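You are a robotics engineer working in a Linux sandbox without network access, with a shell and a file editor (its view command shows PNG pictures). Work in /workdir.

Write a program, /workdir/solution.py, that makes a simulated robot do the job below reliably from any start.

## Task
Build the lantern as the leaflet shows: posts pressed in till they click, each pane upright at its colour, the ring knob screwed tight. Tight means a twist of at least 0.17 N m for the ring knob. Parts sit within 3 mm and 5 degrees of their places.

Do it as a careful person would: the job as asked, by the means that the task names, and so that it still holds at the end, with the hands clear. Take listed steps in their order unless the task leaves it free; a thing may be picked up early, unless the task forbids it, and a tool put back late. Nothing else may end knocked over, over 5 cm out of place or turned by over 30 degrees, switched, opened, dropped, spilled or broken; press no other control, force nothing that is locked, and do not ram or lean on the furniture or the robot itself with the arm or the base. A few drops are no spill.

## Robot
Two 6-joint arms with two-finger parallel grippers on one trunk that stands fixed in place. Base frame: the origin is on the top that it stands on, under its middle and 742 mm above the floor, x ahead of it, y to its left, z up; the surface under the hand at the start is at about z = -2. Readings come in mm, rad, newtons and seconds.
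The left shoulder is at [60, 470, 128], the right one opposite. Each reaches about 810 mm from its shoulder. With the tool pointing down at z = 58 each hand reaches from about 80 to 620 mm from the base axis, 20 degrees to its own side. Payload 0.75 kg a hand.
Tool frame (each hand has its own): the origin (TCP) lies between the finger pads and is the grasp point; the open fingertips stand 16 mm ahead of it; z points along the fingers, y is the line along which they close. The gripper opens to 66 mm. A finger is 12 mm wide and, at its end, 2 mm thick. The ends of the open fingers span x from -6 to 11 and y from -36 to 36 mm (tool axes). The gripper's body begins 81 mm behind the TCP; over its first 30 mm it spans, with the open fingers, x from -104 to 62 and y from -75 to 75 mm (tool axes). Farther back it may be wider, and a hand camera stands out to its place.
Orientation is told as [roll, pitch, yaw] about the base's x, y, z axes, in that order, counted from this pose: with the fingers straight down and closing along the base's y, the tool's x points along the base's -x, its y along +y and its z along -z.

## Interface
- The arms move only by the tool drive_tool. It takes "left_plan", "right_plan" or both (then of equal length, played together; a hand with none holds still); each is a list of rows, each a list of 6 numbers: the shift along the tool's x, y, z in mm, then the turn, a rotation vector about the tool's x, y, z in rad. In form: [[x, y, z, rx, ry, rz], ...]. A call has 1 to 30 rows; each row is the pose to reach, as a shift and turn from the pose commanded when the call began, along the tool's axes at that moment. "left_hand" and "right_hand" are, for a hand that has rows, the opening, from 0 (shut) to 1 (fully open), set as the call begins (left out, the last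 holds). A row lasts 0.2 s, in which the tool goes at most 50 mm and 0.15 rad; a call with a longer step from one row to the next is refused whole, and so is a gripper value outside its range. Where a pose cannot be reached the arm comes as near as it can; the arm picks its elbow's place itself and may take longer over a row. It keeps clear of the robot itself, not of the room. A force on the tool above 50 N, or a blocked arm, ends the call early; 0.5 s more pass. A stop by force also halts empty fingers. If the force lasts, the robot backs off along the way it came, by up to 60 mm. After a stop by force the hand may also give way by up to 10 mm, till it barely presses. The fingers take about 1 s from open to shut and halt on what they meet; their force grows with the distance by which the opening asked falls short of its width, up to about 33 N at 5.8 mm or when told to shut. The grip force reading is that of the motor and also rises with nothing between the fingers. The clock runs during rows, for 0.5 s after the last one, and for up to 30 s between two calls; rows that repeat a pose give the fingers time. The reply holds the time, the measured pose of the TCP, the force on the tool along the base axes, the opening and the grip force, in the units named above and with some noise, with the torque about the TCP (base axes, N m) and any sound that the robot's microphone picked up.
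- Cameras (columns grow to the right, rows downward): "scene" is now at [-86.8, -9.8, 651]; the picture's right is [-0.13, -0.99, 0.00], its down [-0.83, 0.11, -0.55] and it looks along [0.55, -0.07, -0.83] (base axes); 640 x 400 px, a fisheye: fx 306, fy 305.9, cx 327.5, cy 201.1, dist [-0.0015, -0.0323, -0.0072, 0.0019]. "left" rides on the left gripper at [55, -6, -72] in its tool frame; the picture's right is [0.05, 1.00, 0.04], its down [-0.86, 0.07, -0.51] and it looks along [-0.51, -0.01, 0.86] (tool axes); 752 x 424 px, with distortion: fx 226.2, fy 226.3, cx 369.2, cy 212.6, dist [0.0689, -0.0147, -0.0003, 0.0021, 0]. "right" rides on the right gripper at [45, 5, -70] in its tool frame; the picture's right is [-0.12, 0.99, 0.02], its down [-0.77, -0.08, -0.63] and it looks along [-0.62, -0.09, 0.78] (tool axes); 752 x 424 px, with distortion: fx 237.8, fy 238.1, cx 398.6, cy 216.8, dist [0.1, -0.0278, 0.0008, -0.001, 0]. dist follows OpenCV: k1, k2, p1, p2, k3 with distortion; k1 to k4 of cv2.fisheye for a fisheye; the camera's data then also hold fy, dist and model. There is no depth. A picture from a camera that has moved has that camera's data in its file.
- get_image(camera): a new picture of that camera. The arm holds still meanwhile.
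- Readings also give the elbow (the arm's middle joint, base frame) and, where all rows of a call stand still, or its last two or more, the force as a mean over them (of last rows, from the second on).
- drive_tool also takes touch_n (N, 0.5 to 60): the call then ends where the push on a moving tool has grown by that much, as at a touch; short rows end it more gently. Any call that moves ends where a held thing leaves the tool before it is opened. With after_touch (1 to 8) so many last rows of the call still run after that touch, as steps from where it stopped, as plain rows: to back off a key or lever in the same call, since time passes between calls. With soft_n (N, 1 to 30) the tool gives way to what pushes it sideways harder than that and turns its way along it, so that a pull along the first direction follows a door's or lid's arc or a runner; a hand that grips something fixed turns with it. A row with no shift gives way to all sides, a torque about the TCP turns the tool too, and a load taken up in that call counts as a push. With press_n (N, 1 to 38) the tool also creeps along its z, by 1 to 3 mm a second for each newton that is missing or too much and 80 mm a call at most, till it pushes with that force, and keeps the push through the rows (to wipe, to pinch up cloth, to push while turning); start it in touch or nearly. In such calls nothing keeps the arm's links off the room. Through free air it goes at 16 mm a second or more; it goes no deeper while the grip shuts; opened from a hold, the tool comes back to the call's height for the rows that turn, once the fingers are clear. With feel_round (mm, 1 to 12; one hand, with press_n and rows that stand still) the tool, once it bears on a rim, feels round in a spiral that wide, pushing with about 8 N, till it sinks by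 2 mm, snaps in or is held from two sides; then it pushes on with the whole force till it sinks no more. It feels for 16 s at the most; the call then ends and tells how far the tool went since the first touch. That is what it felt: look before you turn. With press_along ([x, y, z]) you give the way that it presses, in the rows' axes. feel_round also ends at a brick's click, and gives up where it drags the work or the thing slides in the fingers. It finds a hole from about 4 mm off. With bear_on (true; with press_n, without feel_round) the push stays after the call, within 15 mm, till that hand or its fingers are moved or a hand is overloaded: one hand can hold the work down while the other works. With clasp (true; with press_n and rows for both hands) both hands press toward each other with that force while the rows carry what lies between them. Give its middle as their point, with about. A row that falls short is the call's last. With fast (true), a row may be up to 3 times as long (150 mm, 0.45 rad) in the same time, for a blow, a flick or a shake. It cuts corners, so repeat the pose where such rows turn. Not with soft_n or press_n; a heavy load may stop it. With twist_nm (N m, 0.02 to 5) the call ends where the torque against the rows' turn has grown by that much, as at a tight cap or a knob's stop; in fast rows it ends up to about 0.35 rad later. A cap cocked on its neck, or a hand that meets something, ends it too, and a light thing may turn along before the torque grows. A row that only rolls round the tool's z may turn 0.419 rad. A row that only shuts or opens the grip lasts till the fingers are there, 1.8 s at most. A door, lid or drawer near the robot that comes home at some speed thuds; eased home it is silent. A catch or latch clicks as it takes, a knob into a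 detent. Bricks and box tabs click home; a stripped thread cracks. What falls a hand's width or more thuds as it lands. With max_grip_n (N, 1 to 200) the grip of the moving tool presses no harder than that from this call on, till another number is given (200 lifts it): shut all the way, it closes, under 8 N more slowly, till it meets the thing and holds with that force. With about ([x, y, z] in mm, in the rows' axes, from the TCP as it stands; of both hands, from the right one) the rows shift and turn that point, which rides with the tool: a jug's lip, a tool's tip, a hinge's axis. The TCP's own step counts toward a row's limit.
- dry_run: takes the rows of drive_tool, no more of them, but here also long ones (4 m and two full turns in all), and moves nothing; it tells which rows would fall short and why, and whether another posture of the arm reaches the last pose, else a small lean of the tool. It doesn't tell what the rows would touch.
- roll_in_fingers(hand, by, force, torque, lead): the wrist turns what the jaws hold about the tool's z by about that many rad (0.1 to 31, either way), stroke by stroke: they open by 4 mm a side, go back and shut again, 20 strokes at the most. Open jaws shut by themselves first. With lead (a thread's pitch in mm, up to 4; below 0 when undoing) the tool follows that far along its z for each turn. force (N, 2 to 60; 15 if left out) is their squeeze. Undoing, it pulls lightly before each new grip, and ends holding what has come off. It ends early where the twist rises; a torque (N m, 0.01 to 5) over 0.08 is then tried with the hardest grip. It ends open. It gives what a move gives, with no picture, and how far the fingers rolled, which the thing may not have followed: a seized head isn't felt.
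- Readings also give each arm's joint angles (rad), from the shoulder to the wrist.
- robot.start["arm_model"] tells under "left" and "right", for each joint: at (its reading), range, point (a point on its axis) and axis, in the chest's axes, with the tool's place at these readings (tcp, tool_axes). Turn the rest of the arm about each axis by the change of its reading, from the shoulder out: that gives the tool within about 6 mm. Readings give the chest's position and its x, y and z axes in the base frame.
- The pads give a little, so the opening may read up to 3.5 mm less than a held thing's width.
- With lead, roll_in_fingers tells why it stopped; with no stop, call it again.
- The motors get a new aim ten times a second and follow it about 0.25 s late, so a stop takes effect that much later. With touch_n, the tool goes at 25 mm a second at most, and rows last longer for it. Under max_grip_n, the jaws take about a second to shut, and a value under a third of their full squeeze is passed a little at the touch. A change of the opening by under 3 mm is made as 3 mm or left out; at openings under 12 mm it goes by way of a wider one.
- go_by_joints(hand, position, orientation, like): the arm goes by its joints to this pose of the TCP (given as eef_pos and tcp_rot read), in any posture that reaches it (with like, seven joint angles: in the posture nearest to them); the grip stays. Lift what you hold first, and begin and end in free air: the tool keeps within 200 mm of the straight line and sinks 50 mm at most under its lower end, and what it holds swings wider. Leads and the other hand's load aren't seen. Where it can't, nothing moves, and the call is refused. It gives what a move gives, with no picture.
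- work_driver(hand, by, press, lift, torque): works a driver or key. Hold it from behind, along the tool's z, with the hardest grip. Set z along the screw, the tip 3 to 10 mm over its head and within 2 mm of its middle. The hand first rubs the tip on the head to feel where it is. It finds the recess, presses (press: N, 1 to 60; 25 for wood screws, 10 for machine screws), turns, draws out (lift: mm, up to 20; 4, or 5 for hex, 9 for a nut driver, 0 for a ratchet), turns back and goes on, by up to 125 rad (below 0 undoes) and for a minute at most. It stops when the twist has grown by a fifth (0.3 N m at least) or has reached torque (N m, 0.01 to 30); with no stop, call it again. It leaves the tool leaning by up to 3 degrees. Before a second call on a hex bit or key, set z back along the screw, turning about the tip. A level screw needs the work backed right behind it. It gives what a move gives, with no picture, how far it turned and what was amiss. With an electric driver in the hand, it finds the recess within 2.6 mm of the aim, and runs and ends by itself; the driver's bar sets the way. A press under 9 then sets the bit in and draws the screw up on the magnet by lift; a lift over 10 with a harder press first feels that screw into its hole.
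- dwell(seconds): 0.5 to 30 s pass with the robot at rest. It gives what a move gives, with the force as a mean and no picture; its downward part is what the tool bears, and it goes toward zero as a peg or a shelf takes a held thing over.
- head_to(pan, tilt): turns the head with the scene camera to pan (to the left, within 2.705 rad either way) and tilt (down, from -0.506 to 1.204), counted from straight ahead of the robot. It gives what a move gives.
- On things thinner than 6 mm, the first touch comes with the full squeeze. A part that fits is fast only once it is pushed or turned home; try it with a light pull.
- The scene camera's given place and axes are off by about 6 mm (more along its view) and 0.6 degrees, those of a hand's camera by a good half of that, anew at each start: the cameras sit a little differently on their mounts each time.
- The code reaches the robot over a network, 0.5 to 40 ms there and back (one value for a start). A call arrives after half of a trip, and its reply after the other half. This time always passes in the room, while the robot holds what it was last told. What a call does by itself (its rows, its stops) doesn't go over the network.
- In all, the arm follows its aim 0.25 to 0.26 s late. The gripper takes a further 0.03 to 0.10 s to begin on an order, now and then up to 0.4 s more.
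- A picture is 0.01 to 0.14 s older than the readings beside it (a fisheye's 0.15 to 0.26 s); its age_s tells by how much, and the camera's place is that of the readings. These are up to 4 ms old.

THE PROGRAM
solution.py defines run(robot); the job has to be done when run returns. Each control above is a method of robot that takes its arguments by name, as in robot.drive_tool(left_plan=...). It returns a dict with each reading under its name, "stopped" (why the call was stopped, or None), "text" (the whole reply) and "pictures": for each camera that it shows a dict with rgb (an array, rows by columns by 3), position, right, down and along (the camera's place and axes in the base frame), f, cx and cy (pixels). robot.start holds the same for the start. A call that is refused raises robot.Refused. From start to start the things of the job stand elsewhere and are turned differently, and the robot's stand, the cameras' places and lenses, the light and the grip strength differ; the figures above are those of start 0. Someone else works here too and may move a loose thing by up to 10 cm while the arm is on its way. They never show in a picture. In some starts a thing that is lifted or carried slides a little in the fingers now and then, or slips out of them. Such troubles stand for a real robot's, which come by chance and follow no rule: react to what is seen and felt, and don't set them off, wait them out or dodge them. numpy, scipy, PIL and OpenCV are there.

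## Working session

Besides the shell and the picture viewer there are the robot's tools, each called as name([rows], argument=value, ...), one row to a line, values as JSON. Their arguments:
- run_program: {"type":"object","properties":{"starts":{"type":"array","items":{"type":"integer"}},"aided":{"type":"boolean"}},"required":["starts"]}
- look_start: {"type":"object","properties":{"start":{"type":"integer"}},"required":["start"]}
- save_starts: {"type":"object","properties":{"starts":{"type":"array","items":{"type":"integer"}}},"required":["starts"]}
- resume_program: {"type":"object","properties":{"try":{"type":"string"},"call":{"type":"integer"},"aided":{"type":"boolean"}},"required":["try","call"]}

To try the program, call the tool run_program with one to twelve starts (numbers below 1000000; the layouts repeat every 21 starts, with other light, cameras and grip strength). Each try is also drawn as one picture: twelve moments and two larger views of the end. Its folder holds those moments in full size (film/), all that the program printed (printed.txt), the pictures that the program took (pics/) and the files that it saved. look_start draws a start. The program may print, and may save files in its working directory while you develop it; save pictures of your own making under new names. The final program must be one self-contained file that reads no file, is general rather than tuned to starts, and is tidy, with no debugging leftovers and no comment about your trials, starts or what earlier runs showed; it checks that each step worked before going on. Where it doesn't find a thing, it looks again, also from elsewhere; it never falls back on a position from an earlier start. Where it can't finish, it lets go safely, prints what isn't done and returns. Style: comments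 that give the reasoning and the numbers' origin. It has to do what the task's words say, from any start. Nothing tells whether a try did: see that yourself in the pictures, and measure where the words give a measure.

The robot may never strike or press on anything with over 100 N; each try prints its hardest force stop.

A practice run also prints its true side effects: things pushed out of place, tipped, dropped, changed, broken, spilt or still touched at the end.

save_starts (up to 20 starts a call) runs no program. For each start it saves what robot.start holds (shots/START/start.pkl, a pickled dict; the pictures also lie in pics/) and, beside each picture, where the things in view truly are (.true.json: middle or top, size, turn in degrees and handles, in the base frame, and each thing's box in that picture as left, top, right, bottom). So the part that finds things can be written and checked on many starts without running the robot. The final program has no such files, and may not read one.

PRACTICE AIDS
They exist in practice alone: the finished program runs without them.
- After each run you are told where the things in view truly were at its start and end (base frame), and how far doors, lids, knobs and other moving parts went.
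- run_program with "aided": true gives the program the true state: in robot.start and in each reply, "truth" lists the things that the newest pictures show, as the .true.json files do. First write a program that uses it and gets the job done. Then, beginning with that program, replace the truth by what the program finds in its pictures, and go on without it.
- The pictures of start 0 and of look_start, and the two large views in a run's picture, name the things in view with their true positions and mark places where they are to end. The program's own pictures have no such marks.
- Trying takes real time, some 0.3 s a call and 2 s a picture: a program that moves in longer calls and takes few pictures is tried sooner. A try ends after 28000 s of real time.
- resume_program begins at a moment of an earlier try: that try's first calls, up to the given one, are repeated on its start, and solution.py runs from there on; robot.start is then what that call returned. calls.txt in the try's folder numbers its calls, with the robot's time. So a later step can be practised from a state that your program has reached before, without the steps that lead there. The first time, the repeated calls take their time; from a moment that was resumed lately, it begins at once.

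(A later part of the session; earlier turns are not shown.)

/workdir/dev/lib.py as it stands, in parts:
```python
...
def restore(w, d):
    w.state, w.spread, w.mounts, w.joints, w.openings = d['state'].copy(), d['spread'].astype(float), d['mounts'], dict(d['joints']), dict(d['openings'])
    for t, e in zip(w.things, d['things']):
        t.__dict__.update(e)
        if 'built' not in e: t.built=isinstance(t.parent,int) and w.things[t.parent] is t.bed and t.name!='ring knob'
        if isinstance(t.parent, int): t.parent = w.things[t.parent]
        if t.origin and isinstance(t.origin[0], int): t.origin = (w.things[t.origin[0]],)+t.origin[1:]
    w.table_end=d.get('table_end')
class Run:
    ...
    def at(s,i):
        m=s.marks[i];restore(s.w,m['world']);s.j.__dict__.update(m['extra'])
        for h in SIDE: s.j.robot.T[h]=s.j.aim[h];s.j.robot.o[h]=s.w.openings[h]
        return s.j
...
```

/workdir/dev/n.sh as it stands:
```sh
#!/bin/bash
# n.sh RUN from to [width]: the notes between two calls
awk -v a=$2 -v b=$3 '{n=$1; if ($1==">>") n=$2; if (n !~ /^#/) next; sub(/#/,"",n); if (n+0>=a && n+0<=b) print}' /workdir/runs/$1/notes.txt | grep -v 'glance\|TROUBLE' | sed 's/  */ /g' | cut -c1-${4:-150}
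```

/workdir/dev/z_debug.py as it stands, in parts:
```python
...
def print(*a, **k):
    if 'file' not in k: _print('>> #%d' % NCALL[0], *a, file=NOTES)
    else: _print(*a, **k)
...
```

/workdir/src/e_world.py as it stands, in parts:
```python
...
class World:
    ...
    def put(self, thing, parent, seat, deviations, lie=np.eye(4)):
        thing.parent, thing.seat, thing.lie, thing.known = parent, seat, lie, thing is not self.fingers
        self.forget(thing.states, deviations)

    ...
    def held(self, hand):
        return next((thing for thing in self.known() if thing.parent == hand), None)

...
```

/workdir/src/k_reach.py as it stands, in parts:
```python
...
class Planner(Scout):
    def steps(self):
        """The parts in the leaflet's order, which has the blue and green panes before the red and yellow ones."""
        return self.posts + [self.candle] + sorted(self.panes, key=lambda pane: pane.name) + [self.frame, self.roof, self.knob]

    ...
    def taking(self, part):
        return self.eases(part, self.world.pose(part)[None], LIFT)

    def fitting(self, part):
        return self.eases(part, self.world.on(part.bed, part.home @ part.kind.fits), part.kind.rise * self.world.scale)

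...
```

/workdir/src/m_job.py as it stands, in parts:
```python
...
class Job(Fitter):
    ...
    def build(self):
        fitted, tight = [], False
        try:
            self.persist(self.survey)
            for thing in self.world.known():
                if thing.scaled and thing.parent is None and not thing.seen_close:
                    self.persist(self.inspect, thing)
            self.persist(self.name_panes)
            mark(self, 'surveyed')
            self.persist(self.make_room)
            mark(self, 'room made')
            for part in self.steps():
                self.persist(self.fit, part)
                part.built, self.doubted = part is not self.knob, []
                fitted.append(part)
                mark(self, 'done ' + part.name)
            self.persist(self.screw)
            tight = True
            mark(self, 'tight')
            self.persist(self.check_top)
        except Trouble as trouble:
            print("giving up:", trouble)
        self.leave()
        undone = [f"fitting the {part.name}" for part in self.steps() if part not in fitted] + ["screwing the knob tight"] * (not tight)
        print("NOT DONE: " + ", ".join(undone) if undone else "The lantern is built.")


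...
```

View /workdir/runs/024_start64/film.png

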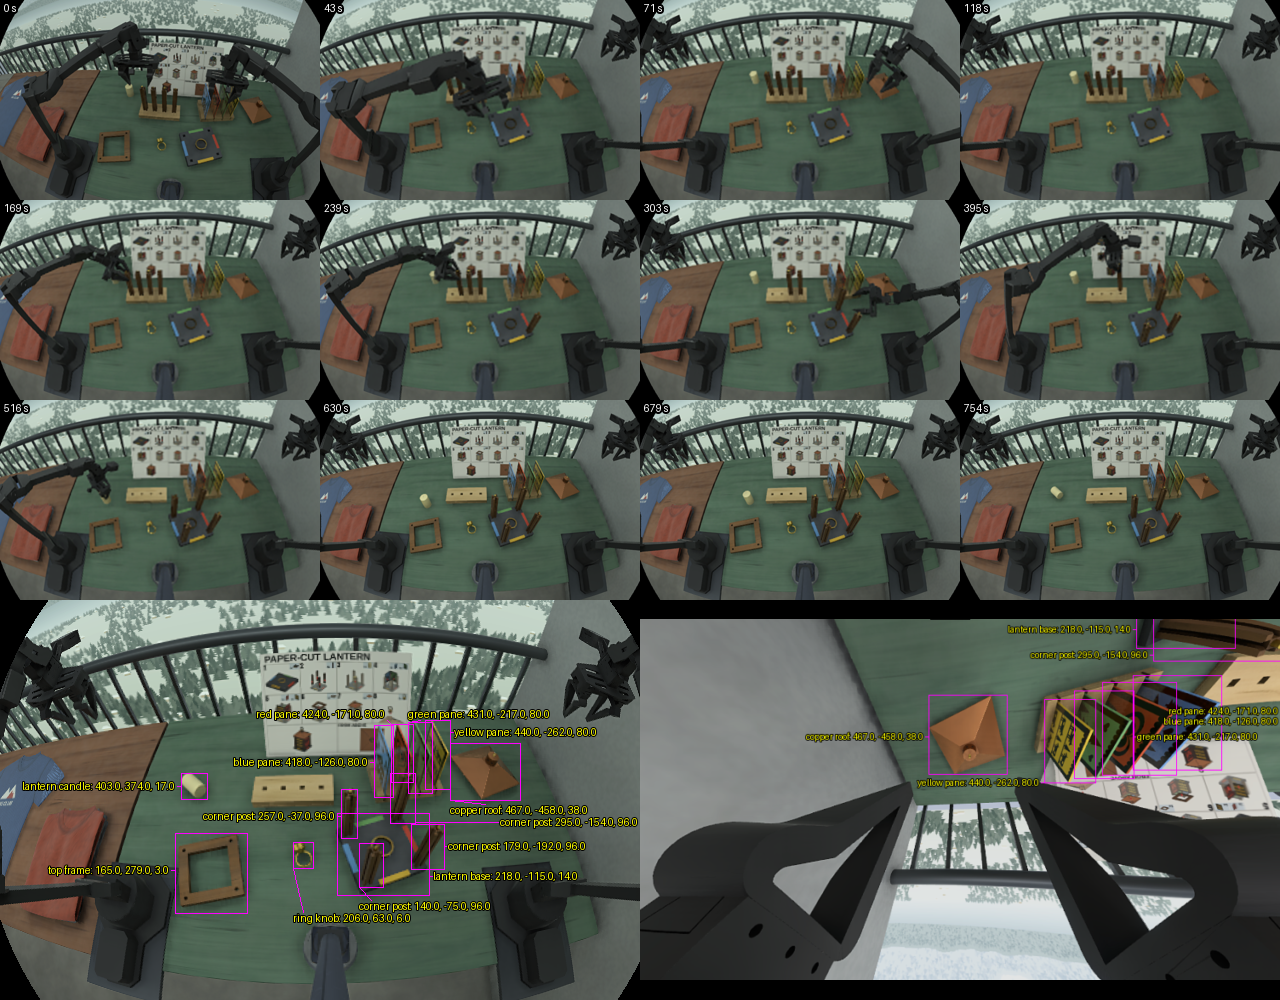

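```bash
cd /workdir/dev; cat ../src/i_kit.py; grep "site" ../runs/024_start64/notes.txt ../runs/024_start69/notes.txt; cat > t39.py <<'E'
from lib import *
r=Run('024_start64');w=r.w
for i,m in enumerate(r.marks):
    if m['name'] in('room made','done post 4'):
        j=r.at(i)
        if m['name']=='room made':
            for p in j.posts: w.put(p,p.bed,p.home,np.zeros(6))
        t=j.fitting(j.candle);print(m['name'],t.shape,t.max(axis=(1,2)).round(1), w.scale)
        print(j.taking(j.candle).max(axis=(1,2)).round(1))
r=Run('024_start69');w=r.w
for i,m in enumerate(r.marks):
    if m['name'] in('room made','done red pane'):
        j=r.at(i);y=j.steps()[8]
        if m['name']=='room made':
            for p in j.steps()[:8]: w.put(p,p.bed,p.home,np.zeros(6))
        t=j.fitting(y);print(m['name'],y.name,t.shape,t.max(axis=(1,2)).round(1), w.scale)
        print(j.taking(y).max(axis=(1,2)).round(1), w.state[y.states])
E
python t39.py; ./n.sh 024_start64 364 397 150 | grep -v "^ *File\|^    " | head -30
```

```text
# ----------------------------------------------------------------------------
# The kit: how each part is held, how it can lie on the table and where it belongs
# ----------------------------------------------------------------------------

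ALL_ROUND = np.arange(24) * 15 * DEG
THREAD_START = 5.0  # the knob slides down its stud till it is this far above its seat


def grips(points, yaws, pitches, backs=(0,)):
    """Tool poses on a part: at each point, heading and pitch (degrees), drawn back by each distance."""
    index, yaw, pitch, back = combinations(range(len(points)), yaws, pitches, backs)
    return pose(np.eye(3), np.array(points)[index]) @ aimed(yaw * DEG, pitch * DEG) @ shift(z=-back)


class Kind:
    """width: between the fingers; spare: how much wider they open to go round it; spins: the turns
    that leave it looking the same; lies: its resting poses on the table; engage: how far above
    its seat it first meets the lantern; rise: from how far above it goes straight down;
    keys: the points that have to be in line for it to go in; fits: the turns at which it goes in,
    besides its spins; rest: how far above its seat it is let go."""

    def __init__(self, shape, width, spare, grips, spins, lies, engage=0.0, rise=25.0, keys=((0, 0, 0),), fits=(0,), rest=0.0):
        self.shape, self.width, self.spare, self.grips, self.lies = shape, width, spare, grips, lies
        self.spins, self.fits, self.keys = turn(z=spins), turn(z=fits), np.array(keys, float)
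        self.engage, self.rise, self.rest = engage, rise, rest

    def tools(self, scale):
        """The tool's poses on the part, by spin and grip. It is the fingertips' place that goes with the scale."""
        return self.spins[:, None] @ sized(self.grips @ shift(z=FINGERTIP), scale) @ shift(z=-FINGERTIP)


PITCHES = (0, 15, 30, 45, -15, -30, -45)
BASE = Kind(base_shape(), 2 * RING_RADIUS, 14, grips([(0, 0, BASE_TOP + 3)], ALL_ROUND / DEG, (0, 15, 30), [FINGERTIP]),
            [0], [np.eye(4)])
POST = Kind(post_shape(), 20, 14, grips([(0, 0, POST_HEIGHT - 16)], [0], PITCHES + (60, -60)), QUARTERS,
            [shift(0, 75, 10) @ turn(x=np.pi / 2)], TENON, TENON + 20, [(0, 0, -TENON)])
CANDLE = Kind(candle_shape(), 2 * CANDLE_RADIUS, 16, grips([(0, 0, CANDLE_HEIGHT - 16)], [0], PITCHES), ALL_ROUND,
              [np.eye(4)], RING_HEIGHT, POST_HEIGHT + PIN - 25)
PANE = Kind(pane_shape(), 4, 16, grips([(x, 0, PANE_HEIGHT - 5) for x in (0, -18, 18)], [0], PITCHES), [0, np.pi],
            [shift(0, 74, 2) @ turn(x=np.pi / 2)], POST_HEIGHT, POST_HEIGHT + PIN + 12, [(PANE_HALF, 0, 0), (-PANE_HALF, 0, 0)])
FRAME = Kind(frame_shape(), 24.6, 18, grips([(0, 62.7, 3.5)], [0, 180], PITCHES, [FINGERTIP]), QUARTERS,
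             [np.eye(4)], PIN, PIN + 18, oblong(POST_PITCH, POST_PITCH, 0))
ROOF = Kind(roof_shape(), 34, 18, grips([(0, 0, ROOF_TOP - 15)], np.arange(6) * 15, PITCHES, [11]), QUARTERS,
            [np.eye(4)], ROOF_PLUG, ROOF_PLUG + 18, oblong(50, 50, 0))
KNOB = Kind(knob_shape(), 2 * NUT_RADIUS, 18,
            np.vstack([grips([(0, 0, 7)], [0], [0], [11]), grips([(0, 0, 7)], [90], (54, 60, -54, -60, 80, -80, 106, -106), [8])]),
            [0, np.pi], [shift(0, 24, 17) @ turn(x=106 * DEG), np.eye(4)], STUD_TOP - ROOF_TOP, STUD_TOP - ROOF_TOP + 14,
            fits=ALL_ROUND[:12], rest=THREAD_START)

# In their holders posts stand 47 mm apart, and panes 45 mm apart and 8 mm above the table.
POST_SLOTS = shift(47 * (np.arange(4) - 1.5), 0, 24)
PANE_SLOTS = standing(45 * (np.arange(4) - 1.5), 0, 8, np.pi / 2)
POST_SEATS = turn(z=QUARTERS) @ shift(POST_PITCH, POST_PITCH, BASE_TOP)
PANE_SEATS = dict(zip(COLOURS, turn(z=QUARTERS) @ standing(POST_PITCH, 0, BASE_TOP, np.pi / 2)))


../runs/024_start64/notes.txt:  #59 site 0.0 [ 217.98 -112.58   -4.5 ] None []
../runs/024_start69/notes.txt:  #59 site 2.6248759243545075 [277.71   2.93  -2.62] [137.71 -57.07   0.  ] ['candle']
room made (2, 1, 24, 7) [[-18.  -16.5 -15.1 -13.7 -16.5  -7.4  -4.7]
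 [ 10.   -0.3  -1.5  -1.7 -12.8  -0.6  -1.7]] 1.0230823026120597
[[ 10.    9.2   8.4   7.6   9.2   8.4   7.6]
 [-17.8 -16.4 -15.  -13.6 -16.4 -15.  -13.6]]
done post 4 (2, 1, 24, 7) [[-17.9 -16.5  -1.6 -13.7 -16.5  -1.6  -4.7]
 [ 10.   -0.6  -1.7  -1.4 -13.2  -0.5  -1.4]] 1.0235405130799127
[[ 10.    9.2   8.4   7.7   9.2   8.4   7.7]
 [-17.8 -16.4 -15.  -13.6 -16.4 -15.  -13.6]]
room made yellow pane (2, 1, 2, 21) [[-17.8 -16.5   8.4   1.9 -16.5   8.4 -14.3 -17.8  -5.9   7.4  -5.9 -16.5   8.4   3.8 -17.8 -16.5   8.4 -12.3  -5.9 -10.6 -19.1]
 [-17.8 -16.4 -15.  -13.6 -16.4 -15.  -13.6 -17.8 -16.4 -15.  -13.6 -16.4 -15.   -8.4 -17.8 -16.4 -15.   -8.4 -16.4 -15.  -13.6]] 1.00802943272369
[[-17.7 -16.4 -15.  -13.6 -16.4 -15.  -13.6 -17.7 -16.4 -15.  -13.6 -16.4 -15.  -13.6 -17.7 -16.4 -15.  -13.6 -16.4 -15.  -13.6]
 [  9.9   9.2   8.4   7.6   9.2   8.4   7.6   9.9   9.2   8.4   7.6   9.2   8.4   7.6   9.9   9.2   8.4   7.6   9.2   8.4   7.6]] [-0.24  0.21  0.19 -0.03 -0.   -0.  ]
done red pane yellow pane (2, 1, 2, 21) [[-17.8 -16.4   8.4   1.8 -16.4   8.4  -8.3 -17.8  -3.5   6.5  -1.4 -16.4   8.4   7.7 -17.8 -16.4   8.4 -13.2  -3.5  -3.9 -19.6]
 [-17.8 -16.4 -15.  -13.6 -16.4 -15.  -13.6 -17.8 -16.4 -15.  -13.6 -16.4 -15.   -8.6 -17.8 -16.4 -15.   -8.6 -16.4 -15.  -13.6]] 1.0043913034847742
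[[-17.6 -16.4 -15.  -13.6 -16.4 -15.  -13.6 -17.6 -16.4 -15.  -13.6 -16.4 -15.  -13.6 -17.6 -16.4 -15.  -13.6 -16.4 -15.  -13.6]
 [  9.9   9.2   8.4   7.6   9.2   8.4   7.6   9.9   9.2   8.4   7.6   9.2   8.4   7.6   9.9   9.2   8.4   7.6   9.2   8.4   7.6]] [-0.2   0.2   0.2  -0.03 -0.   -0.  ]
 #364 pick candle left -2.1
>> #364 trying again: the candle is out of reach
>> #366 moving the candle to a handier place
 #366 pick candle left 10.0
 #378 settled 4 0.33
 #379 gripped candle 39.6 40.95059806695503 32.7 [ 4.96 -3.34 -1.24]
 #381 in hand [ 0.05 0.05 0.05 0.05 0.3 -0. ]
 #385 settled 2 0.17
 #390 pick candle left -2.2
>> #390 trying again: the candle is out of reach
>> #393 moving the candle to a handier place
 #393 pick candle left 10.0
 #396 miss candle pic 140 left m0.00 n28 s0
 #396 miss candle pic 140 left m0.00 n28 s0
 #396 miss candle pic 140 left m0.03 n58 s11
 #396 miss candle pic 140 left m0.26 n42 s0
 #396 miss candle pic 140 left m0.29 n41 s0
>> #396 trying again: the candle is not where it was
>> #396 giving up: the candle is not where it was
>> #397 NOT DONE: fitting the candle, fitting the blue pane, fitting the green pane, fitting the red pane, fitting the yellow pane, fitting the top fr
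```

```bash
cd /workdir/dev; grep -h "site\|base at\|gripped base\|pick base" ../runs/024_start{71,73,69}/notes.txt | sed 's/np.float64//g' | cut -c1-130; echo; grep  "base at" ../runs/02[34]_start*/notes.txt | sed 's/np.float64//g; s/.*start//; s/notes.txt//' | awk '{print $1,$(NF-1),$NF}' | sed 's/\(\.[0-9][0-9]\)[0-9]*/\1/g' | tr '\n' ' '; cat ../src/h_motion.py
```

```text
  #59 site 1.4120554261475695 [289.12 -34.78  -1.34] [229.12 -74.78   0.  ] []
  #59 pick base left 10.0
  #70 gripped base 49.1 49.21843972237542 32.6 [-1.73  5.47  1.89]
  #75 base at [245.4  -69.59  -1.34] ((17.085794889420395), (0.058845025494793486))
  #78 site 1.1966648993414486 [245.4  -69.59  -1.34] [225.4  -69.59   0.  ] []
  #78 pick base left 10.0
  #87 gripped base 49.1 49.22502371268928 32.4 [  5.69 -16.13   1.53]
  #92 base at [240.02 -65.74  -1.29] ((15.118708896046286), (0.01289575710274946))
  #95 site 1.5294236520295443 [240.02 -65.74  -1.29] [220.02 -65.74   0.  ] []
  #95 pick base left 10.0
  #104 gripped base 49.1 49.22840106541135 32.6 [ 0.63 -2.3   6.53]
  #109 base at [235.56 -62.28  -1.24] ((15.91749715475856), (0.01774069126780708))
  #112 site 1.5885618083164126 [235.56 -62.28  -1.24] [215.56 -82.28   0.  ] ['candle']
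  #116 site 0.8885618083164126 [235.54 -62.28  -1.26] [215.54 -82.28   0.  ] []
  #116 pick base left 10.0
  #125 gripped base 49.1 49.23760745024873 33.1 [ 1.4  -3.42  5.33]
  #130 base at [228.89 -75.9   -1.28] ((14.795072628291964), (0.02290393742876948))
  #133 site 0.003109614131835992 [228.89 -75.9   -1.28] None []
  #53 site 5.280188796968859 [369.36  16.88  -2.32] [ 169.36 -103.12    0.  ] ['candle', 'roof']
  #102 pick base left 9.2
  #112 gripped base 51.5 53.29255166469926 33.1 [ 1.04 -0.98 -0.03]
  #118 base at [204.77 -88.74  -1.72] ((38.21668730692896), (0.03251216711073304))
  #120 site 1.6999987649226473 [204.77 -88.74  -1.72] [164.77 -88.74   0.  ] []
  #120 pick base right 10.0
  #129 gripped base 53.3 53.286489923560076 32.8 [-0.22  0.14  6.02]
  #134 base at [183.71 -96.66  -1.67] ((20.531807799824815), (0.30326128636225863))
  #136 site 1.3485490983302106 [183.71 -96.66  -1.67] None []
  #59 site 2.6248759243545075 [277.71   2.93  -2.62] [137.71 -57.07   0.  ] ['candle']
  #84 pick base left 10.0
  #92 gripped base 50.3 50.40099055603462 32.8 [-4.82 10.34  0.39]
  #98 base at [144.74 -54.9   -2.8 ] ((7.3595127828643925), (0.13226359017086278))

51/: ((4.91), (0.00)) 52/: ((14.74), (0.01)) 53/: ((5.81), (0.02)) 55/: ((4.51), (0.01)) 56/: ((3.75), (0.06)) 57/: ((3.54), (0.04)) 58/: ((3.74), (0.00)) 60/: ((1.26), (0.02)) 61/: ((11.98), (0.03)) 62/: ((2.48), (0.00)) 63/: ((3.67), (0.02)) 66/: ((3.30), (0.01)) 67/: ((6.30), (0.01)) 69/: ((7.35), (0.13)) 70/: ((2.60), (0.01)) 71/: ((17.08), (0.05)) 71/: ((15.11), (0.01)) 71/: ((15.91), (0.01)) 71/: ((14.79), (0.02)) 72/: ((2.44), (0.01)) 73/: ((38.21), (0.03)) 73/: ((20.53), (0.30)) 74/: ((8.69), (0.15)) # ----------------------------------------------------------------------------
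# Moving the soft arms
# ----------------------------------------------------------------------------

# A joint trails its aim by its friction's worth (rad), and gives to the arm's weight (rad per N m).
PLAY = np.array([0.0028, 0.009, 0.0075, 0.0035, 0.004, 0.0025])
GIVE = np.array([0, 0.0026, 0.0022, 0.015, 0.01, 0])
LEAST_STEP = np.array([0.0007, 0.0009, 0.001, 0.002, 0.002, 0.003])  # smaller ones are lost in the readings' noise


def read_pose(reading, hand):
    return pose(Rotation.from_euler("xyz", reading[hand + "_tcp_rot"]).as_matrix(), reading[hand + "_eef_pos"]) @ FINGERS_DOWN


def short_rows(start, poses):
    """The poses, with more put in where a step is longer than a row may be."""
    rows = [start]
    for T in poses:
        way = to_six(inv(rows[-1]) @ T)
        count = 1 + int(max(norm(way[:3]) / 48, norm(way[3:]) / 0.14))
        rows.extend(rows[-1] @ from_six(np.linspace(0, way, count + 1)[1:]))
    return np.array(rows[1:])


class Body:
    """The robot's controls in terms of true poses, with the joints' friction made up for."""

    def __init__(self, robot):
        self.robot, start = robot, robot.start
        self.world = World({hand: inv(read_pose(start, hand)) @ given_pose(start["pictures"][hand]) for hand in SIDE})
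        self.take_in(start)
        self.pictures = {camera: Picture(camera, data, self.world.joints, self.world.openings)
                         for camera, data in start["pictures"].items()}
        self.aim = {hand: read_pose(start, hand) for hand in SIDE}  # the commanded pose, from which rows count
        self.aim_known = dict.fromkeys(SIDE, False)
        self.lead = {hand: np.array([-PLAY, PLAY]) for hand in SIDE}  # what it takes to move each joint down and up
        self.heard = ""

    def take_in(self, reply):
        self.reading = reply
        for hand in SIDE:
            self.world.moved(hand, inverse(hand, read_pose(reply, hand)), reply[hand + "_opening"])

    def call(self, control, **arguments):
        try:
            reply = getattr(self.robot, control)(**arguments)
        except self.robot.Refused as refusal:
            raise Trouble(f"{control} was refused: {refusal}") from None
        if "left_eef_pos" in reply:
            self.take_in(reply)
        self.heard += str(reply.get("heard", ""))
        return reply

    def snap(self, camera):
        data = self.call("get_image", camera=camera)["pictures"][camera]
        self.pictures[camera] = Picture(camera, data, self.world.joints, self.world.openings)
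        return self.pictures[camera]

    def force(self, hand):
        return np.array(self.reading.get(hand + "_mean force", self.reading[hand + "_contact_force"]), float)

    def send(self, hand, aims, **options):
        """Plays commanded poses as rows. Returns whether they all ran."""
        aims = short_rows(self.aim[hand], aims)
        for first in range(0, len(aims), 30):
            rows = aims[first:first + 30]
            reply = self.call("drive_tool", **{hand + "_plan": to_six(inv(self.aim[hand]) @ rows).round(6).tolist()}, **options)
            self.aim[hand] = rows[-1]
            if reply["stopped"] or "measured one" in reply["text"] or "out of reach" in reply["text"]:
                self.lose_aim(hand)
                return False
        return True

    def lose_aim(self, hand):
        self.aim[hand], self.aim_known[hand] = read_pose(self.reading, hand), False

    def command(self, hand, q):
        """Aims the joints at q, close by. This ends three times as exactly as rows do."""
        T = forward(hand, q)
        angles = Rotation.from_matrix((T @ FINGERS_DOWN)[:3, :3]).as_euler("xyz")
        reply = self.call("go_by_joints", hand=hand, position=place_of(T).tolist(), orientation=angles.tolist(),
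                          like=np.insert(q, 2, 0).tolist())
        self.aim[hand], self.aim_known[hand] = T, True
        if reply["stopped"]:
            self.lose_aim(hand)
            raise Trouble(f"the {hand} arm was stopped: {reply['stopped']}")

    def regain_aim(self, hand):
        """Commands, in free air, the pose that the arm has anyway, so that rows count from a known pose."""
        self.lead[hand] = np.array([-PLAY, PLAY])
        self.command(hand, self.aims_for(hand, self.world.joints[hand], 0))

    def aims_for(self, hand, wanted, sense):
        """Each joint is aimed ahead by what it takes to move it in its sense; with none, at the middle of its play."""
        lead = self.lead[hand]
        return wanted - GIVE * weight_torques(hand, wanted) + lead.mean(axis=0) + sense * (lead[1] - lead[0]) / 2

    def learn_lead(self, hand, wanted, sense, rate):
        """What a move in free air has left over corrects the lead."""
        lead = self.lead[hand] + rate * wrap(wanted - self.world.joints[hand]) * np.array([sense < 0, sense > 0])
        self.lead[hand] = np.clip(lead, np.array([-PLAY, PLAY]) - 0.015, np.array([-PLAY, PLAY]) + 0.015)

    def follow(self, hand, tools, touching=False, **options):
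        """Takes the tool through true poses, a row each."""
        wanted = np.vstack([self.world.joints[hand], self.world.joints_for(hand, tools)])
        sense, last = np.zeros(wanted.shape), wanted[0]
        for i in range(1, len(wanted)):
            moves = abs(wanted[i] - last) > LEAST_STEP
            sense[i], last = np.where(moves, np.sign(wanted[i] - last), sense[i - 1]), np.where(moves, wanted[i], last)
        sense[0] = 0.7 * sense[1]
        wanted, sense = np.vstack([wanted, wanted[-1], wanted[-1]]), np.vstack([sense, sense[-1], sense[-1]])
        if not self.send(hand, forward(hand, self.aims_for(hand, wanted, sense)), **options):
            raise Trouble(f"the {hand} arm was stopped: {self.reading['stopped']}")
        if not touching:
            self.learn_lead(hand, wanted[-1], sense[-1], 0.15 if self.aim_known[hand] else 0.6)

    def straight(self, hand, T, step=12.0, **options):
        """Takes the tool to T in a line, slowing down toward its end."""
        start = self.world.tool(hand)
        way = to_six(inv(start) @ T)
        count = int(np.ceil(np.pi / 2 * max(norm(way[:3]) / step, norm(way[3:]) / 0.1, 1)))
        self.follow(hand, start @ from_six(np.outer(np.sin(np.linspace(0, np.pi / 2, count + 1)[1:]), way)), **options)

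    def nudge(self, hand, T, point, sinking=False):
        """A small, exact move, after which the point of the tool is where the pose T has it.

        The wrist's joints stick and then jump by some 0.005 rad. Those that are nearly right are
        therefore left alone, and the three large joints make up for them.
        """
        world, now = self.world, self.world.joints[hand]
        wanted = world.joints_for(hand, T)
        wanted[3:] = np.where(abs(wanted - now) < (0.016 if sinking else 0.007), now, wanted)[3:]
        places = apply(world.tool(hand, wanted + 1e-4 * np.eye(4, 6, -1)), point)
        levers = (places[1:] - places[0]) / 1e-4
        wanted[:3] += np.linalg.solve(levers.T, apply(T, point) - places[0])
        if sinking:
            # A joint that is aimed to rise gives way at the least touch, so it is left alone if it adds little sideways.
            effects = levers * (wanted - now)[:3, None]
            wanted[:3] = np.where((effects[:, 2] > norm(effects[:, :2])) & (norm(effects[:, :2]) < 0.5), now[:3], wanted[:3])
        sense = np.sign(wanted - now) * (abs(wanted - now) > LEAST_STEP)
        self.command(hand, self.aims_for(hand, wanted, sense))
        if not sinking:
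            self.learn_lead(hand, wanted, sense, 0.45)

    def settle(self, hand, T, points=((0, 0, 0),), within=0.6, tries=6):
        """Nudges the tool to T till the points that it carries are within so much sideways. Returns how far they are."""
        for attempt in range(tries + 1):
            off = apply(self.world.tool(hand), points) - apply(T, points)
            miss = max(norm(off * [1, 1, 0.5]).max(), within * gap(self.world.tool(hand), T)[1] / DEG)
            if miss < within or attempt == tries:
                note('settled', attempt, '%.2f' % miss)
                return miss
            self.nudge(hand, T, np.mean(points, axis=0))

    def travel(self, hand, goal, opening=None):
        """Goes to the joint angles by a free way, changing the opening as it sets off."""
        space = Space(self.world, hand, max(opening or 0, self.world.openings[hand]))
        corners = space.route(goal)
        rows = np.vstack([space.between(a, b, 30 if len(space.load) else 36)[1:] for a, b in zip(corners, corners[1:])])
        options = {} if opening is None else {hand + "_hand": opening / FULL_OPENING}
        self.follow(hand, forward(hand, rows), **options)
        if not self.aim_known[hand] and space.clearance(goal[None])[0] > 10:
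            self.regain_aim(hand)

    def grip(self, hand, opening, **options):
        self.send(hand, np.array([self.aim[hand]] * 2), **{hand + "_hand": min(opening / FULL_OPENING, 1.0)}, **options)
```

```bash
cd /workdir/dev; cat calls.py | head -20; python calls.py 024_start71 69 74; python calls.py 024_start71 86 91; python calls.py 024_start73 111 117
```

```text
from lib import *
L=pickle.load(open(f'/workdir/runs/{sys.argv[1]}/log.pkl','rb'));o=int(sys.argv[4]) if len(sys.argv)>4 else 0
for i in range(int(sys.argv[2])-1,int(sys.argv[3])):
    c,k,r=L['calls'][i-o]
    if 'left_eef_pos' in r:
        h=k.get('hand') or ('left' if 'left_plan' in k else 'right')
        print(i+1,c[:2],h[0],len(k.get(h+'_plan',[])),'t%.0f'%r['time'],r[h+'_eef_pos'],np.round(np.array(r[h+'_tcp_rot'])/DEG,1),'F',np.round(r[h+'_contact_force']),r[h+'_opening'],r.get('heard',''),(r['stopped'] or '')[:40])
69 go l 0 t189 [286.9, -43.3, 44.8] [  2.3  -0.3 179.8] F [ 1. -3.  3.] 63.1  
70 dr l 2 t191 [286.2, -42.8, 42.8] [  2.1  -0.3 179.9] F [-3.  8.  2.] 49.1  
71 dr l 18 t195 [241.1, -76.9, 41.6] [  2.    0.2 169.1] F [-3. 20. -3.] 49.1  
72 dr l 6 t197 [241.1, -76.7, 41.6] [  2.    0.2 169.1] F [-4. 11. -4.] 49.1  
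73 dr l 2 t198 [241.9, -75.0, 41.7] [  1.7   0.1 169.1] F [-3.  9. -1.] 62.7  
74 dr l 15 t201 [241.4, -76.1, 102.4] [  1.8   0.2 168.9] F [-6. 20. -4.] 63.2  
86 go l 0 t232 [242.7, -77.5, 44.7] [  2.3  -0.3 171.2] F [  5. -13.  -1.] 63.2  
87 dr l 2 t233 [242.6, -77.7, 44.7] [  2.3  -0.1 171.2] F [  8. -19.   3.] 49.1  
88 dr l 7 t235 [237.3, -74.0, 44.5] [  2.4   0.2 172.1] F [ 10. -21.   3.] 49.1  
89 dr l 6 t237 [237.2, -73.6, 44.4] [  2.4   0.2 172.1] F [-3.  9.  0.] 49.1  
90 dr l 2 t238 [237.0, -73.5, 44.4] [  2.4   0.2 172.1] F [-3.  9. -3.] 63.2  
91 dr l 15 t242 [236.1, -73.5, 105.4] [  2.5   0.2 171.7] F [-6. 18. -4.] 63.2  
111 go l 0 t291 [373.9, 16.8, 48.9] [   1.4  -17.2 -153.6] F [ 13. -14.   0.] 65.8  
112 dr l 2 t293 [373.7, 17.0, 48.9] [   1.4  -17.3 -153.6] F [-1.  2.  0.] 51.5  
113 dr l 30 t300 [247.7, -70.5, 52.5] [   1.3  -16.6 -130.9] F [8. 4. 4.] 51.8  
114 dr l 19 t304 [202.6, -94.2, 52.7] [   0.   -16.9 -126.7] F [ 1. 17.  1.] 51.5  
115 dr l 6 t306 [202.7, -94.0, 52.3] [   0.   -16.9 -126.7] F [  3. -10.   2.] 51.5  
116 dr l 2 t307 [202.9, -94.1, 52.4] [   0.   -16.9 -126.7] F [ 2. -5.  0.] 65.4  
117 dr l 15 t310 [211.1, -81.0, 103.8] [  -0.7  -16.7 -126.9] F [ 1. -4. -4.] 65.6  
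```

```bash
cd /workdir/dev; f() { ./n.sh $1 $2 $3 120 | grep -v "^ *File\|^    \|MARK\|TROUBLE"; }; f 024_start72 160 200 | head -42; echo; f 024_start65 195 225
```

```text
 #161 settled 6 0.35
 #163 line up [ 0.43 0.59 -0.58]
 #166 dipped 5 [ 3.51 -1.14 12.97] 14.7 [ 1.9 12.3 6. ]
 #169 line up [ 3.73 -1.21 3.41]
 #174 settled 5 0.37
 #176 line up [ 0.11 0.34 -0.62]
 #179 dipped 5 [ 1.47 -0.42 12.82] 14.7 [ -3.1 -13.2 -2.9]
 #182 line up [ 1.62 -1.11 2.03]
 #187 settled 5 0.51
 #189 line up [-0.28 0.3 0.86]
 #192 dipped 5 [ 0.1 -0.07 12.65] 14.7 [0.9 8.1 3.5]
 #195 dipped 8 [ 5.02 -0.83 12.49] 14.7 [0.2 3.9 6. ]
 #198 line up [ 6.07 -0.57 2.65]

 #195 settled 1 0.60
 #197 line up [ 0.3 0.04 -0.94]
 #200 dipped 5 [ 0.05 0.41 10.76] 13.9 [ 5.1 -6.7 2.1]
 #201 down 5.3 [0.11 1.04 7.86] [ 4. -7.2 2.6]
 #202 down 2.4 [0.5 0.6 4.95] [ 3.5 -6.9 2.7]
 #203 down -0.6 [0.1 0.2 1.07] [0. 1. 3.9]
 #204 push 20 [[-0.42 -0.33 0.58]] [-1.23 3.13 15.39] 
 #205 push 32 [[-3.82 -1.21 -0.52]] [-2.99 6.03 21.41] 
 #206 drive_tool heard: snap
 #206 push 42 [[-10.76 -2.59 -14.35]] [ 5.27 -10.38 26.07] snap
 #208 miss post 3 pic 77 left m0.13 n31 s1
 #208 seen [ 0.79 -0.47 -14.03] in hand [ 0.72 -0.21 -0.78 0.58 3. -0.34]
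>> #208 trying again: the post 3 does not go all the way down
 #209 miss post 3 pic 78 left m0.28 n39 s3
 #213 seen [ 0.28 0.18 -0.57] in hand [ 7.27 0.3 -12.86 1.05 2.84 -0.36]
 #218 final True -0.6650759606977648 [-0.21 0.02 -0.67 0.07 -0.53 -0.62]
 #221 pick post 4 left 9.2
```

```bash
cd /workdir/dev; f() { ./n.sh $1 $2 $3 130 | grep -v "^ *File\|^    \|MARK\|TROUBLE"; }; f 024_start72 565 620 | grep -v "line up\|settled"| head -42; echo; f 024_start74 405 490 | grep -v "line up\|settled"
```

```text
 #576 dipped 5 [ -3. 0.03 152.28 -2.99 0.7 153.3 ] 157.5 [ 3. -6.9 6.2]
 #579 down 3.9 [ 0.45 -0.83 4.36 0.45 -0.66 3.16] [-0.4 -0.2 2.2]
 #580 down -1.0 [-0.96 -1.15 0.69 -0.96 -1.57 0.9 ] [ 5.7 -8.7 2. ]
 #582 seen [-2.54 -1.03 1.56 -2.53 -0.03 1.92] in hand [ 1.52 -0.03 5.9 0. -0.5 -0.19]
 #587 final True 3.8715550057422305 [-0.07 -0.03 3.26 0.15 -0.14 -0.27]
>> #587 trying again: the green pane has not stayed in its place
 #590 pick green pane left 9.2
 #600 gripped green pane 3.2 4.198059132435547 32.5 [-3.43 7.31 -1.12]
 #602 down -0.8 [-0.28 -1.18 4.18 -0.28 -1.88 4.65] [-4. 8.9 4.3]
 #603 down -3.3 [-1.38 -1.69 4.56 -1.38 -1.96 4.83] [-4.7 11. 6.1]
 #605 seen [ 0.66 -0.93 1.64 0.66 -1.09 1.02] in hand [-0.79 -0. 3.06 0.06 0.53 0.2 ]
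 #610 final True 0.23022404448515488 [ 0. 0.02 -0.24 0.23 -0.36 0.07]
 #613 pick red pane left 8.4

 #415 dipped 5 [ 0.41 -0.12 144.71 0.41 -0.24 144.52] 149.9 [2.4 4. 4.8]
 #418 down 10.1 [-0.3 3.2 15.62 -0.3 3.52 15.51] [-0.4 1.6 12.1]
 #419 down 7.6 [-0.45 2.65 15.48 -0.45 2.75 15.48] [-3.4 -1.8 13.2]
 #420 down 5.1 [-0.33 4.86 15.51 -0.33 4.97 15.41] [-0.1 1.7 18.7]
 #421 down 2.6 [-0.01 5.42 15.59 -0.01 5.76 15.27] [-0.9 0.5 23.4]
 #422 down 0.1 [-0. 5.86 15.6 -0. 6.19 15.28] [ 0.1 -0.8 26.8]
 #423 down -2.4 [ 0.3 6.69 15.69 0.3 7.03 15.15] [-2.5 -2. 31.7]
 #425 miss green pane pic 153 left m0.09 n33 s0
 #425 seen [ 2.69 7.06 15.72 2.71 7.13 13.7 ] in hand [ 0.85 1.76 -1.54 0.66 -1.06 0.09]
>> #425 trying again: the green pane does not go all the way down
 #446 dipped 5 [ 0.67 -0.2 143. 0.67 0.04 143.6 ] 149.9 [2.7 5.3 4.3]
 #449 down 9.5 [ 0.77 3.67 15.35 0.77 3.48 14.71] [ 1. 0.1 11.8]
 #450 down 7.0 [ 0.88 3.57 15.35 0.88 3.6 14.7 ] [-0.7 -0.8 13.2]
 #451 down 4.5 [ 1.37 5.6 15.32 1.38 5.65 14.23] [ 0.1 2.1 20.6]
 #452 down 2.0 [ 1.39 5.76 15.32 1.4 6.03 14.23] [-3.8 -5.6 17.1]
 #453 down -0.5 [ 1.67 6.25 15.41 1.68 6.53 14.1 ] [-0.1 -1.7 27.5]
 #454 down -3.0 [ 1.52 6.56 15.37 1.53 6.83 14.17] [-0.5 -1.9 31.4]
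 #456 miss green pane pic 166 right m0.46 n39 s1
 #456 seen [ 0.1 0.82 12.88 0.11 -0.12 12.32] in hand [ 1.81 1.34 0.76 3.25 0.28 -0.48]
>> #456 trying again: the green pane does not go all the way down
 #462 down 5.4 [-0.29 1.05 10.8 -0.29 1.11 10.89] [2.1 4.5 6.7]
 #463 down 2.9 [-0.11 2.23 10.73 -0.11 2.05 10.71] [-1.7 -1.1 14.6]
 #464 down 0.4 [ 0.07 4.37 10.97 0.07 4.04 10.84] [-1.6 0.3 19.8]
 #465 down -2.1 [ 0.25 5.2 11.02 0.25 4.95 10.77] [-2. -0.3 23.9]
 #466 down -4.6 [ 0.53 6.13 11.06 0.53 5.86 10.71] [-1.7 -1.5 29. ]
 #468 miss green pane pic 168 left m0.48 n29 s25
 #468 miss green pane pic 169 right m0.95 n39 s48
 #468 seen [-3.13 -0.06 0.32 -3.11 0.43 2.26] in hand [ 2.08 -0.06 11.66 5.27 4.03 0.21]
 #473 final True 0.6328251775728297 [ 0. 0.19 0.2 -0.14 0.22 -0.1 ]
 #476 pick red pane right 9.2
 #485 gripped red pane 3.2 3.9959778950129556 33.3 [-0.58 -0.15 2.1 ]
 #487 in hand [ 0.88 -0.18 1.12 -0.21 1.22 0.45]
```

```bash
cd /workdir/dev; cat show.py | head -30; python show.py 024_start74 "green pane" 424 425 455 467 468 472
```

```text
# show.py RUN [name] call call ... : pictures with the fitted edges; a name zooms in on that thing; -call shows it bare
from lib import *
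r=Run(sys.argv[1]);A=sys.argv[2:];name=None;ims=[]
if not A[0].lstrip('-').isdigit(): name=A.pop(0)
size=(500,380) if name or len(A)>4 else (752,424)
for c in A:
    i=r.bycall(abs(int(c)));p=r.pic(i);uv=[];cols=[];zoom=None;txt=f'{p.call} {p.camera}'
    for k,ok,m,n,s,(T,sc) in {f[1]:f[1:] for f in r.L['fits'] if f[0]==i}.values():
        th=r.w.things[k]
        if th.shape is None: continue
        P,_=r.w.visible_edges(p,th,T,sc);u=p.project(apply(T,P*sc));uv+=list(u);cols+=[(0,255,0) if ok else (0,0,255)]*len(u);txt+=f' {th.name[:6]} {m:.2f}'
        if name and name in th.name and len(u): zoom=u
    if name and zoom is None:
        th=[t for t in r.w.known() if name in t.name]
        if th: zoom=np.clip(p.project(apply(inv(r.w.camera(p))@r.w.pose(th[0]),th[0].shape.points*r.w.scale)),0,p.size)
    if zoom is None: zoom=np.array([[10,10],p.size-10.])
    lo,hi=zoom.min(0)-(20 if name else 10),zoom.max(0)+(20 if name else 10); ce=(lo+hi)/2; k=min(np.array(size)/(hi-lo))*(1 if p.camera=='scene' else -1)
    M=np.array([[k,0,size[0]/2-k*ce[0]],[0,k,size[1]/2-k*ce[1]]]); im=cv2.warpAffine((255*(p.rgb[...,::-1]/255)**.7).astype(np.uint8),M,size,flags=cv2.INTER_CUBIC)
    if int(c)>0:
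        for u,col in zip(uv,cols): cv2.circle(im,tuple(np.round((M[:,:2]@u+M[:,2])*16).astype(int)),14,col,-1,cv2.LINE_AA,4)
    cv2.putText(im,txt,(4,14),0,.45,(0,255,255),1);ims.append(im)
grid(ims,min(len(ims),3 if size[0]==500 else 2))
```

View /workdir/v/a.png

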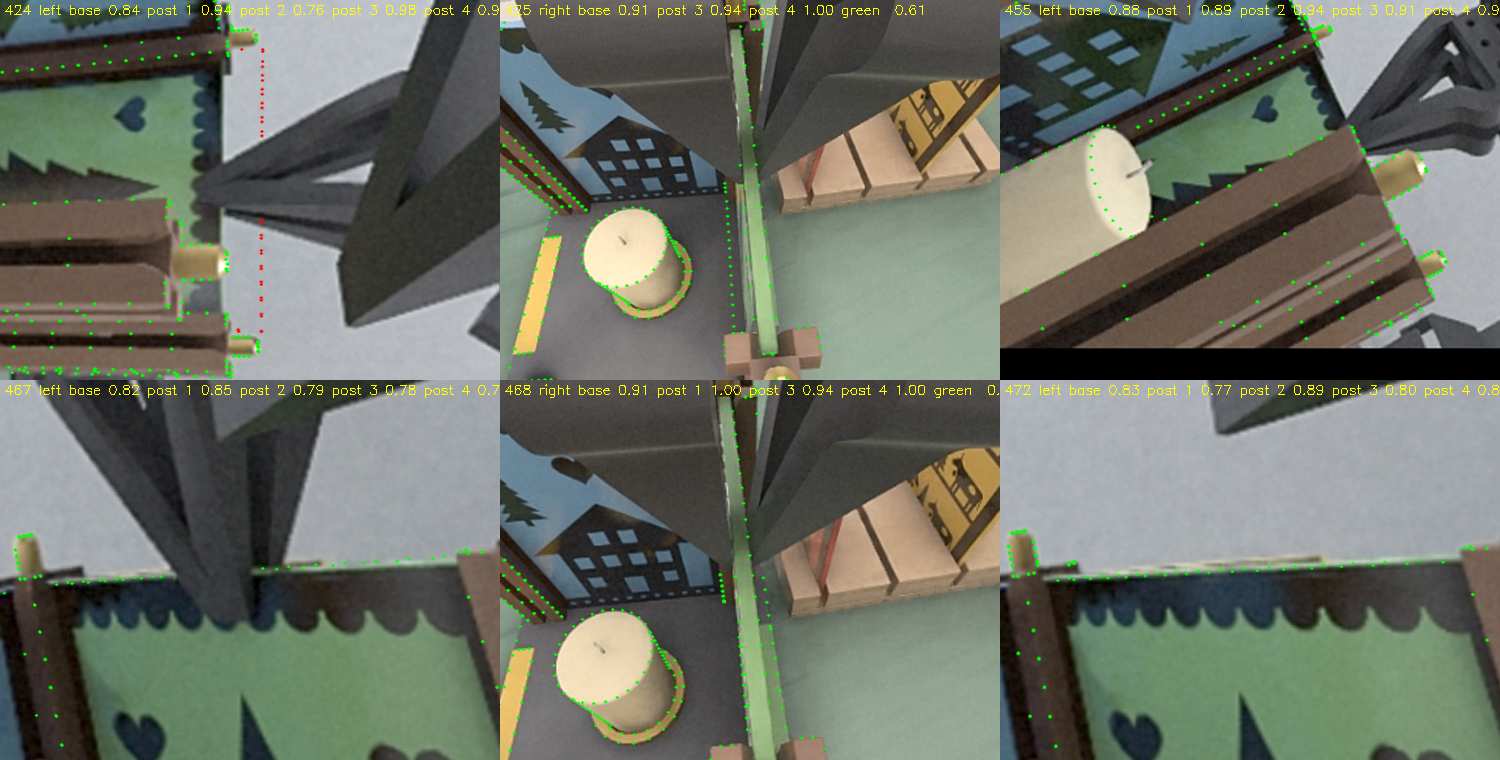

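```bash
cd /workdir/dev; cat track.py; python track.py 024_start74 "green pane" 385 426 | cut -c1-130;  python track.py 024_start72 "green pane" 545 590 | cut -c1-130
```

```text
from lib import *
r=Run(sys.argv[1]);w=r.w;last=None
for i,e in enumerate(r.L['pics']):
    if int(sys.argv[3])<=e['call']<=int(sys.argv[4]):
        restore(w,e['world']);t=[t for t in w.things if sys.argv[2] in t.name][0];T=w.pose(t)
        if last is None or gap(T,last)[0]>1.5 or gap(T,last)[1]>.02: print(e['call'],place_of(T).round(1),'%.1f'%(yaw_of(T)/DEG),end=' | ');last=T
print()
385 [ 316.2 -371.8    3.8] 167.5 | 401 [ 314.2 -372.8   45.3] 167.9 | 404 [ 254.9 -160.1  192. ] -17.4 | 407 [ 255.5 -159.8  180.5
545 [268.3 111.2 196. ] 86.5 | 552 [268.9 113.5 183.8] 86.2 | 575 [268.7 112.  176.3] 86.7 | 581 [269.9 112.2  24.4] 87.2 | 586 [2
```

```bash
cd /workdir/dev; cat > held.py <<'E'
# held.py RUN thing from to : each picture's fits of the thing, and its state before the picture
from lib import *
r=Run(sys.argv[1]);w=r.w
for i,e in enumerate(r.L['pics']):
    if int(sys.argv[3])<=e['call']<=int(sys.argv[4]):
        restore(w,e['world']);t=[t for t in w.things if sys.argv[2] in t.name][0];k=w.things.index(t)
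        print(e['call'],e['pic']['camera'][0],(w.state[t.states]*[1,1,1,57,57,57]).round(1),' '.join('%s%.2f/%d/%.0f'%('+' if f[2] else '-',f[3],f[4],f[5]) for f in r.L['fits'] if f[0]==i and f[1]==k))
E
python held.py 024_start74 "green pane" 400 447;  python held.py 024_start72 "green pane" 540 612 | awk 'NR%3==1 || NR>12'
```

```text
401 r [0. 0. 0. 0. 0. 0.] +0.86/51/19
404 r [ 1.   0.6  3.1  0.6 -0.2 -0.1] +0.82/51/5
407 l [ 1.1  0.9  4.2  0.4 -0.7 -0.1] +0.69/86/26
408 r [ 1.1  0.9  4.2  0.4 -0.7 -0.1] +0.65/52/2
411 l [ 1.1  1.2 -1.8  0.4 -0.2  0.1] +0.73/66/1
412 r [ 1.1  1.2 -1.8  0.4 -0.2  0.1] +0.60/52/1
414 l [ 0.9  1.2 -2.2  0.4 -0.2  0.1] +0.78/60/1
415 r [ 0.9  1.2 -2.2  0.4 -0.2  0.1] +0.87/47/8
424 l [ 1.2  1.6 -2.1  0.6 -0.3  0.2] -0.09/33/0
425 r [ 1.2  1.6 -2.1  0.6 -0.3  0.2] +0.61/41/4
426 r [ 0.8  1.8 -1.5  0.7 -1.1  0.1] +0.64/39/3
431 r [ 0.8  1.7 -1.1  0.7 -0.9 -0.5] +0.81/47/4
435 l [ 1.2  1.9 -0.9  1.1 -0.7 -0.2] +0.71/93/4
436 r [ 1.2  1.9 -0.9  1.1 -0.7 -0.2] +0.81/47/1
438 l [ 1.3  1.9 -1.8  1.3 -0.3 -0. ] +0.72/75/2
439 r [ 1.3  1.9 -1.8  1.3 -0.3 -0. ] +0.85/46/4
442 l [ 1.1  2.  -1.5  1.  -0.2  0.1] +0.81/75/2
443 r [ 1.1  2.  -1.5  1.  -0.2  0.1] +0.85/46/1
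445 l [ 1.1  1.9 -1.4  1.  -0.2  0.1] +0.65/66/2
446 r [ 1.1  1.9 -1.4  1.  -0.2  0.1] +0.96/45/4
541 l [-0.4  0.   0.3 -0.  -0.1 -0. ] +0.71/41/6
552 r [ 0.6 -0.1  6.6 -0.1  0.8 -0.1] +0.88/59/2
561 l [ 0.9 -0.   7.2 -0.   0.  -0.2] +1.00/35/2
575 r [ 1.2 -0.   7.3 -0.1 -0.3 -0.1] +0.95/38/1
582 l [ 1.5 -0.   7.2  0.  -0.6 -0.1] +0.94/35/3
586 r [0. 0. 0. 0. 0. 0.] 
587 l [0. 0. 0. 0. 0. 0.] +1.00/36/3
590 s [-0.1 -0.   3.3  0.1 -0.1 -0.3] 
593 l [-0.1 -0.   3.3  0.1 -0.1 -0.3] +0.94/52/4
595 l [-0.2 -0.4  2.8 -0.2 -0.1 -0. ] +1.00/36/1
597 l [-0.1 -0.4  3.3 -0.2  0.2  0.1] +0.97/36/1
604 r [0. 0. 0. 0. 0. 0.] +0.85/26/8
605 l [0. 0. 0. 0. 0. 0.] +0.94/34/0
609 r [0. 0. 0. 0. 0. 0.] +1.00/31/1
610 l [0. 0. 0. 0. 0. 0.] +1.00/34/0
```

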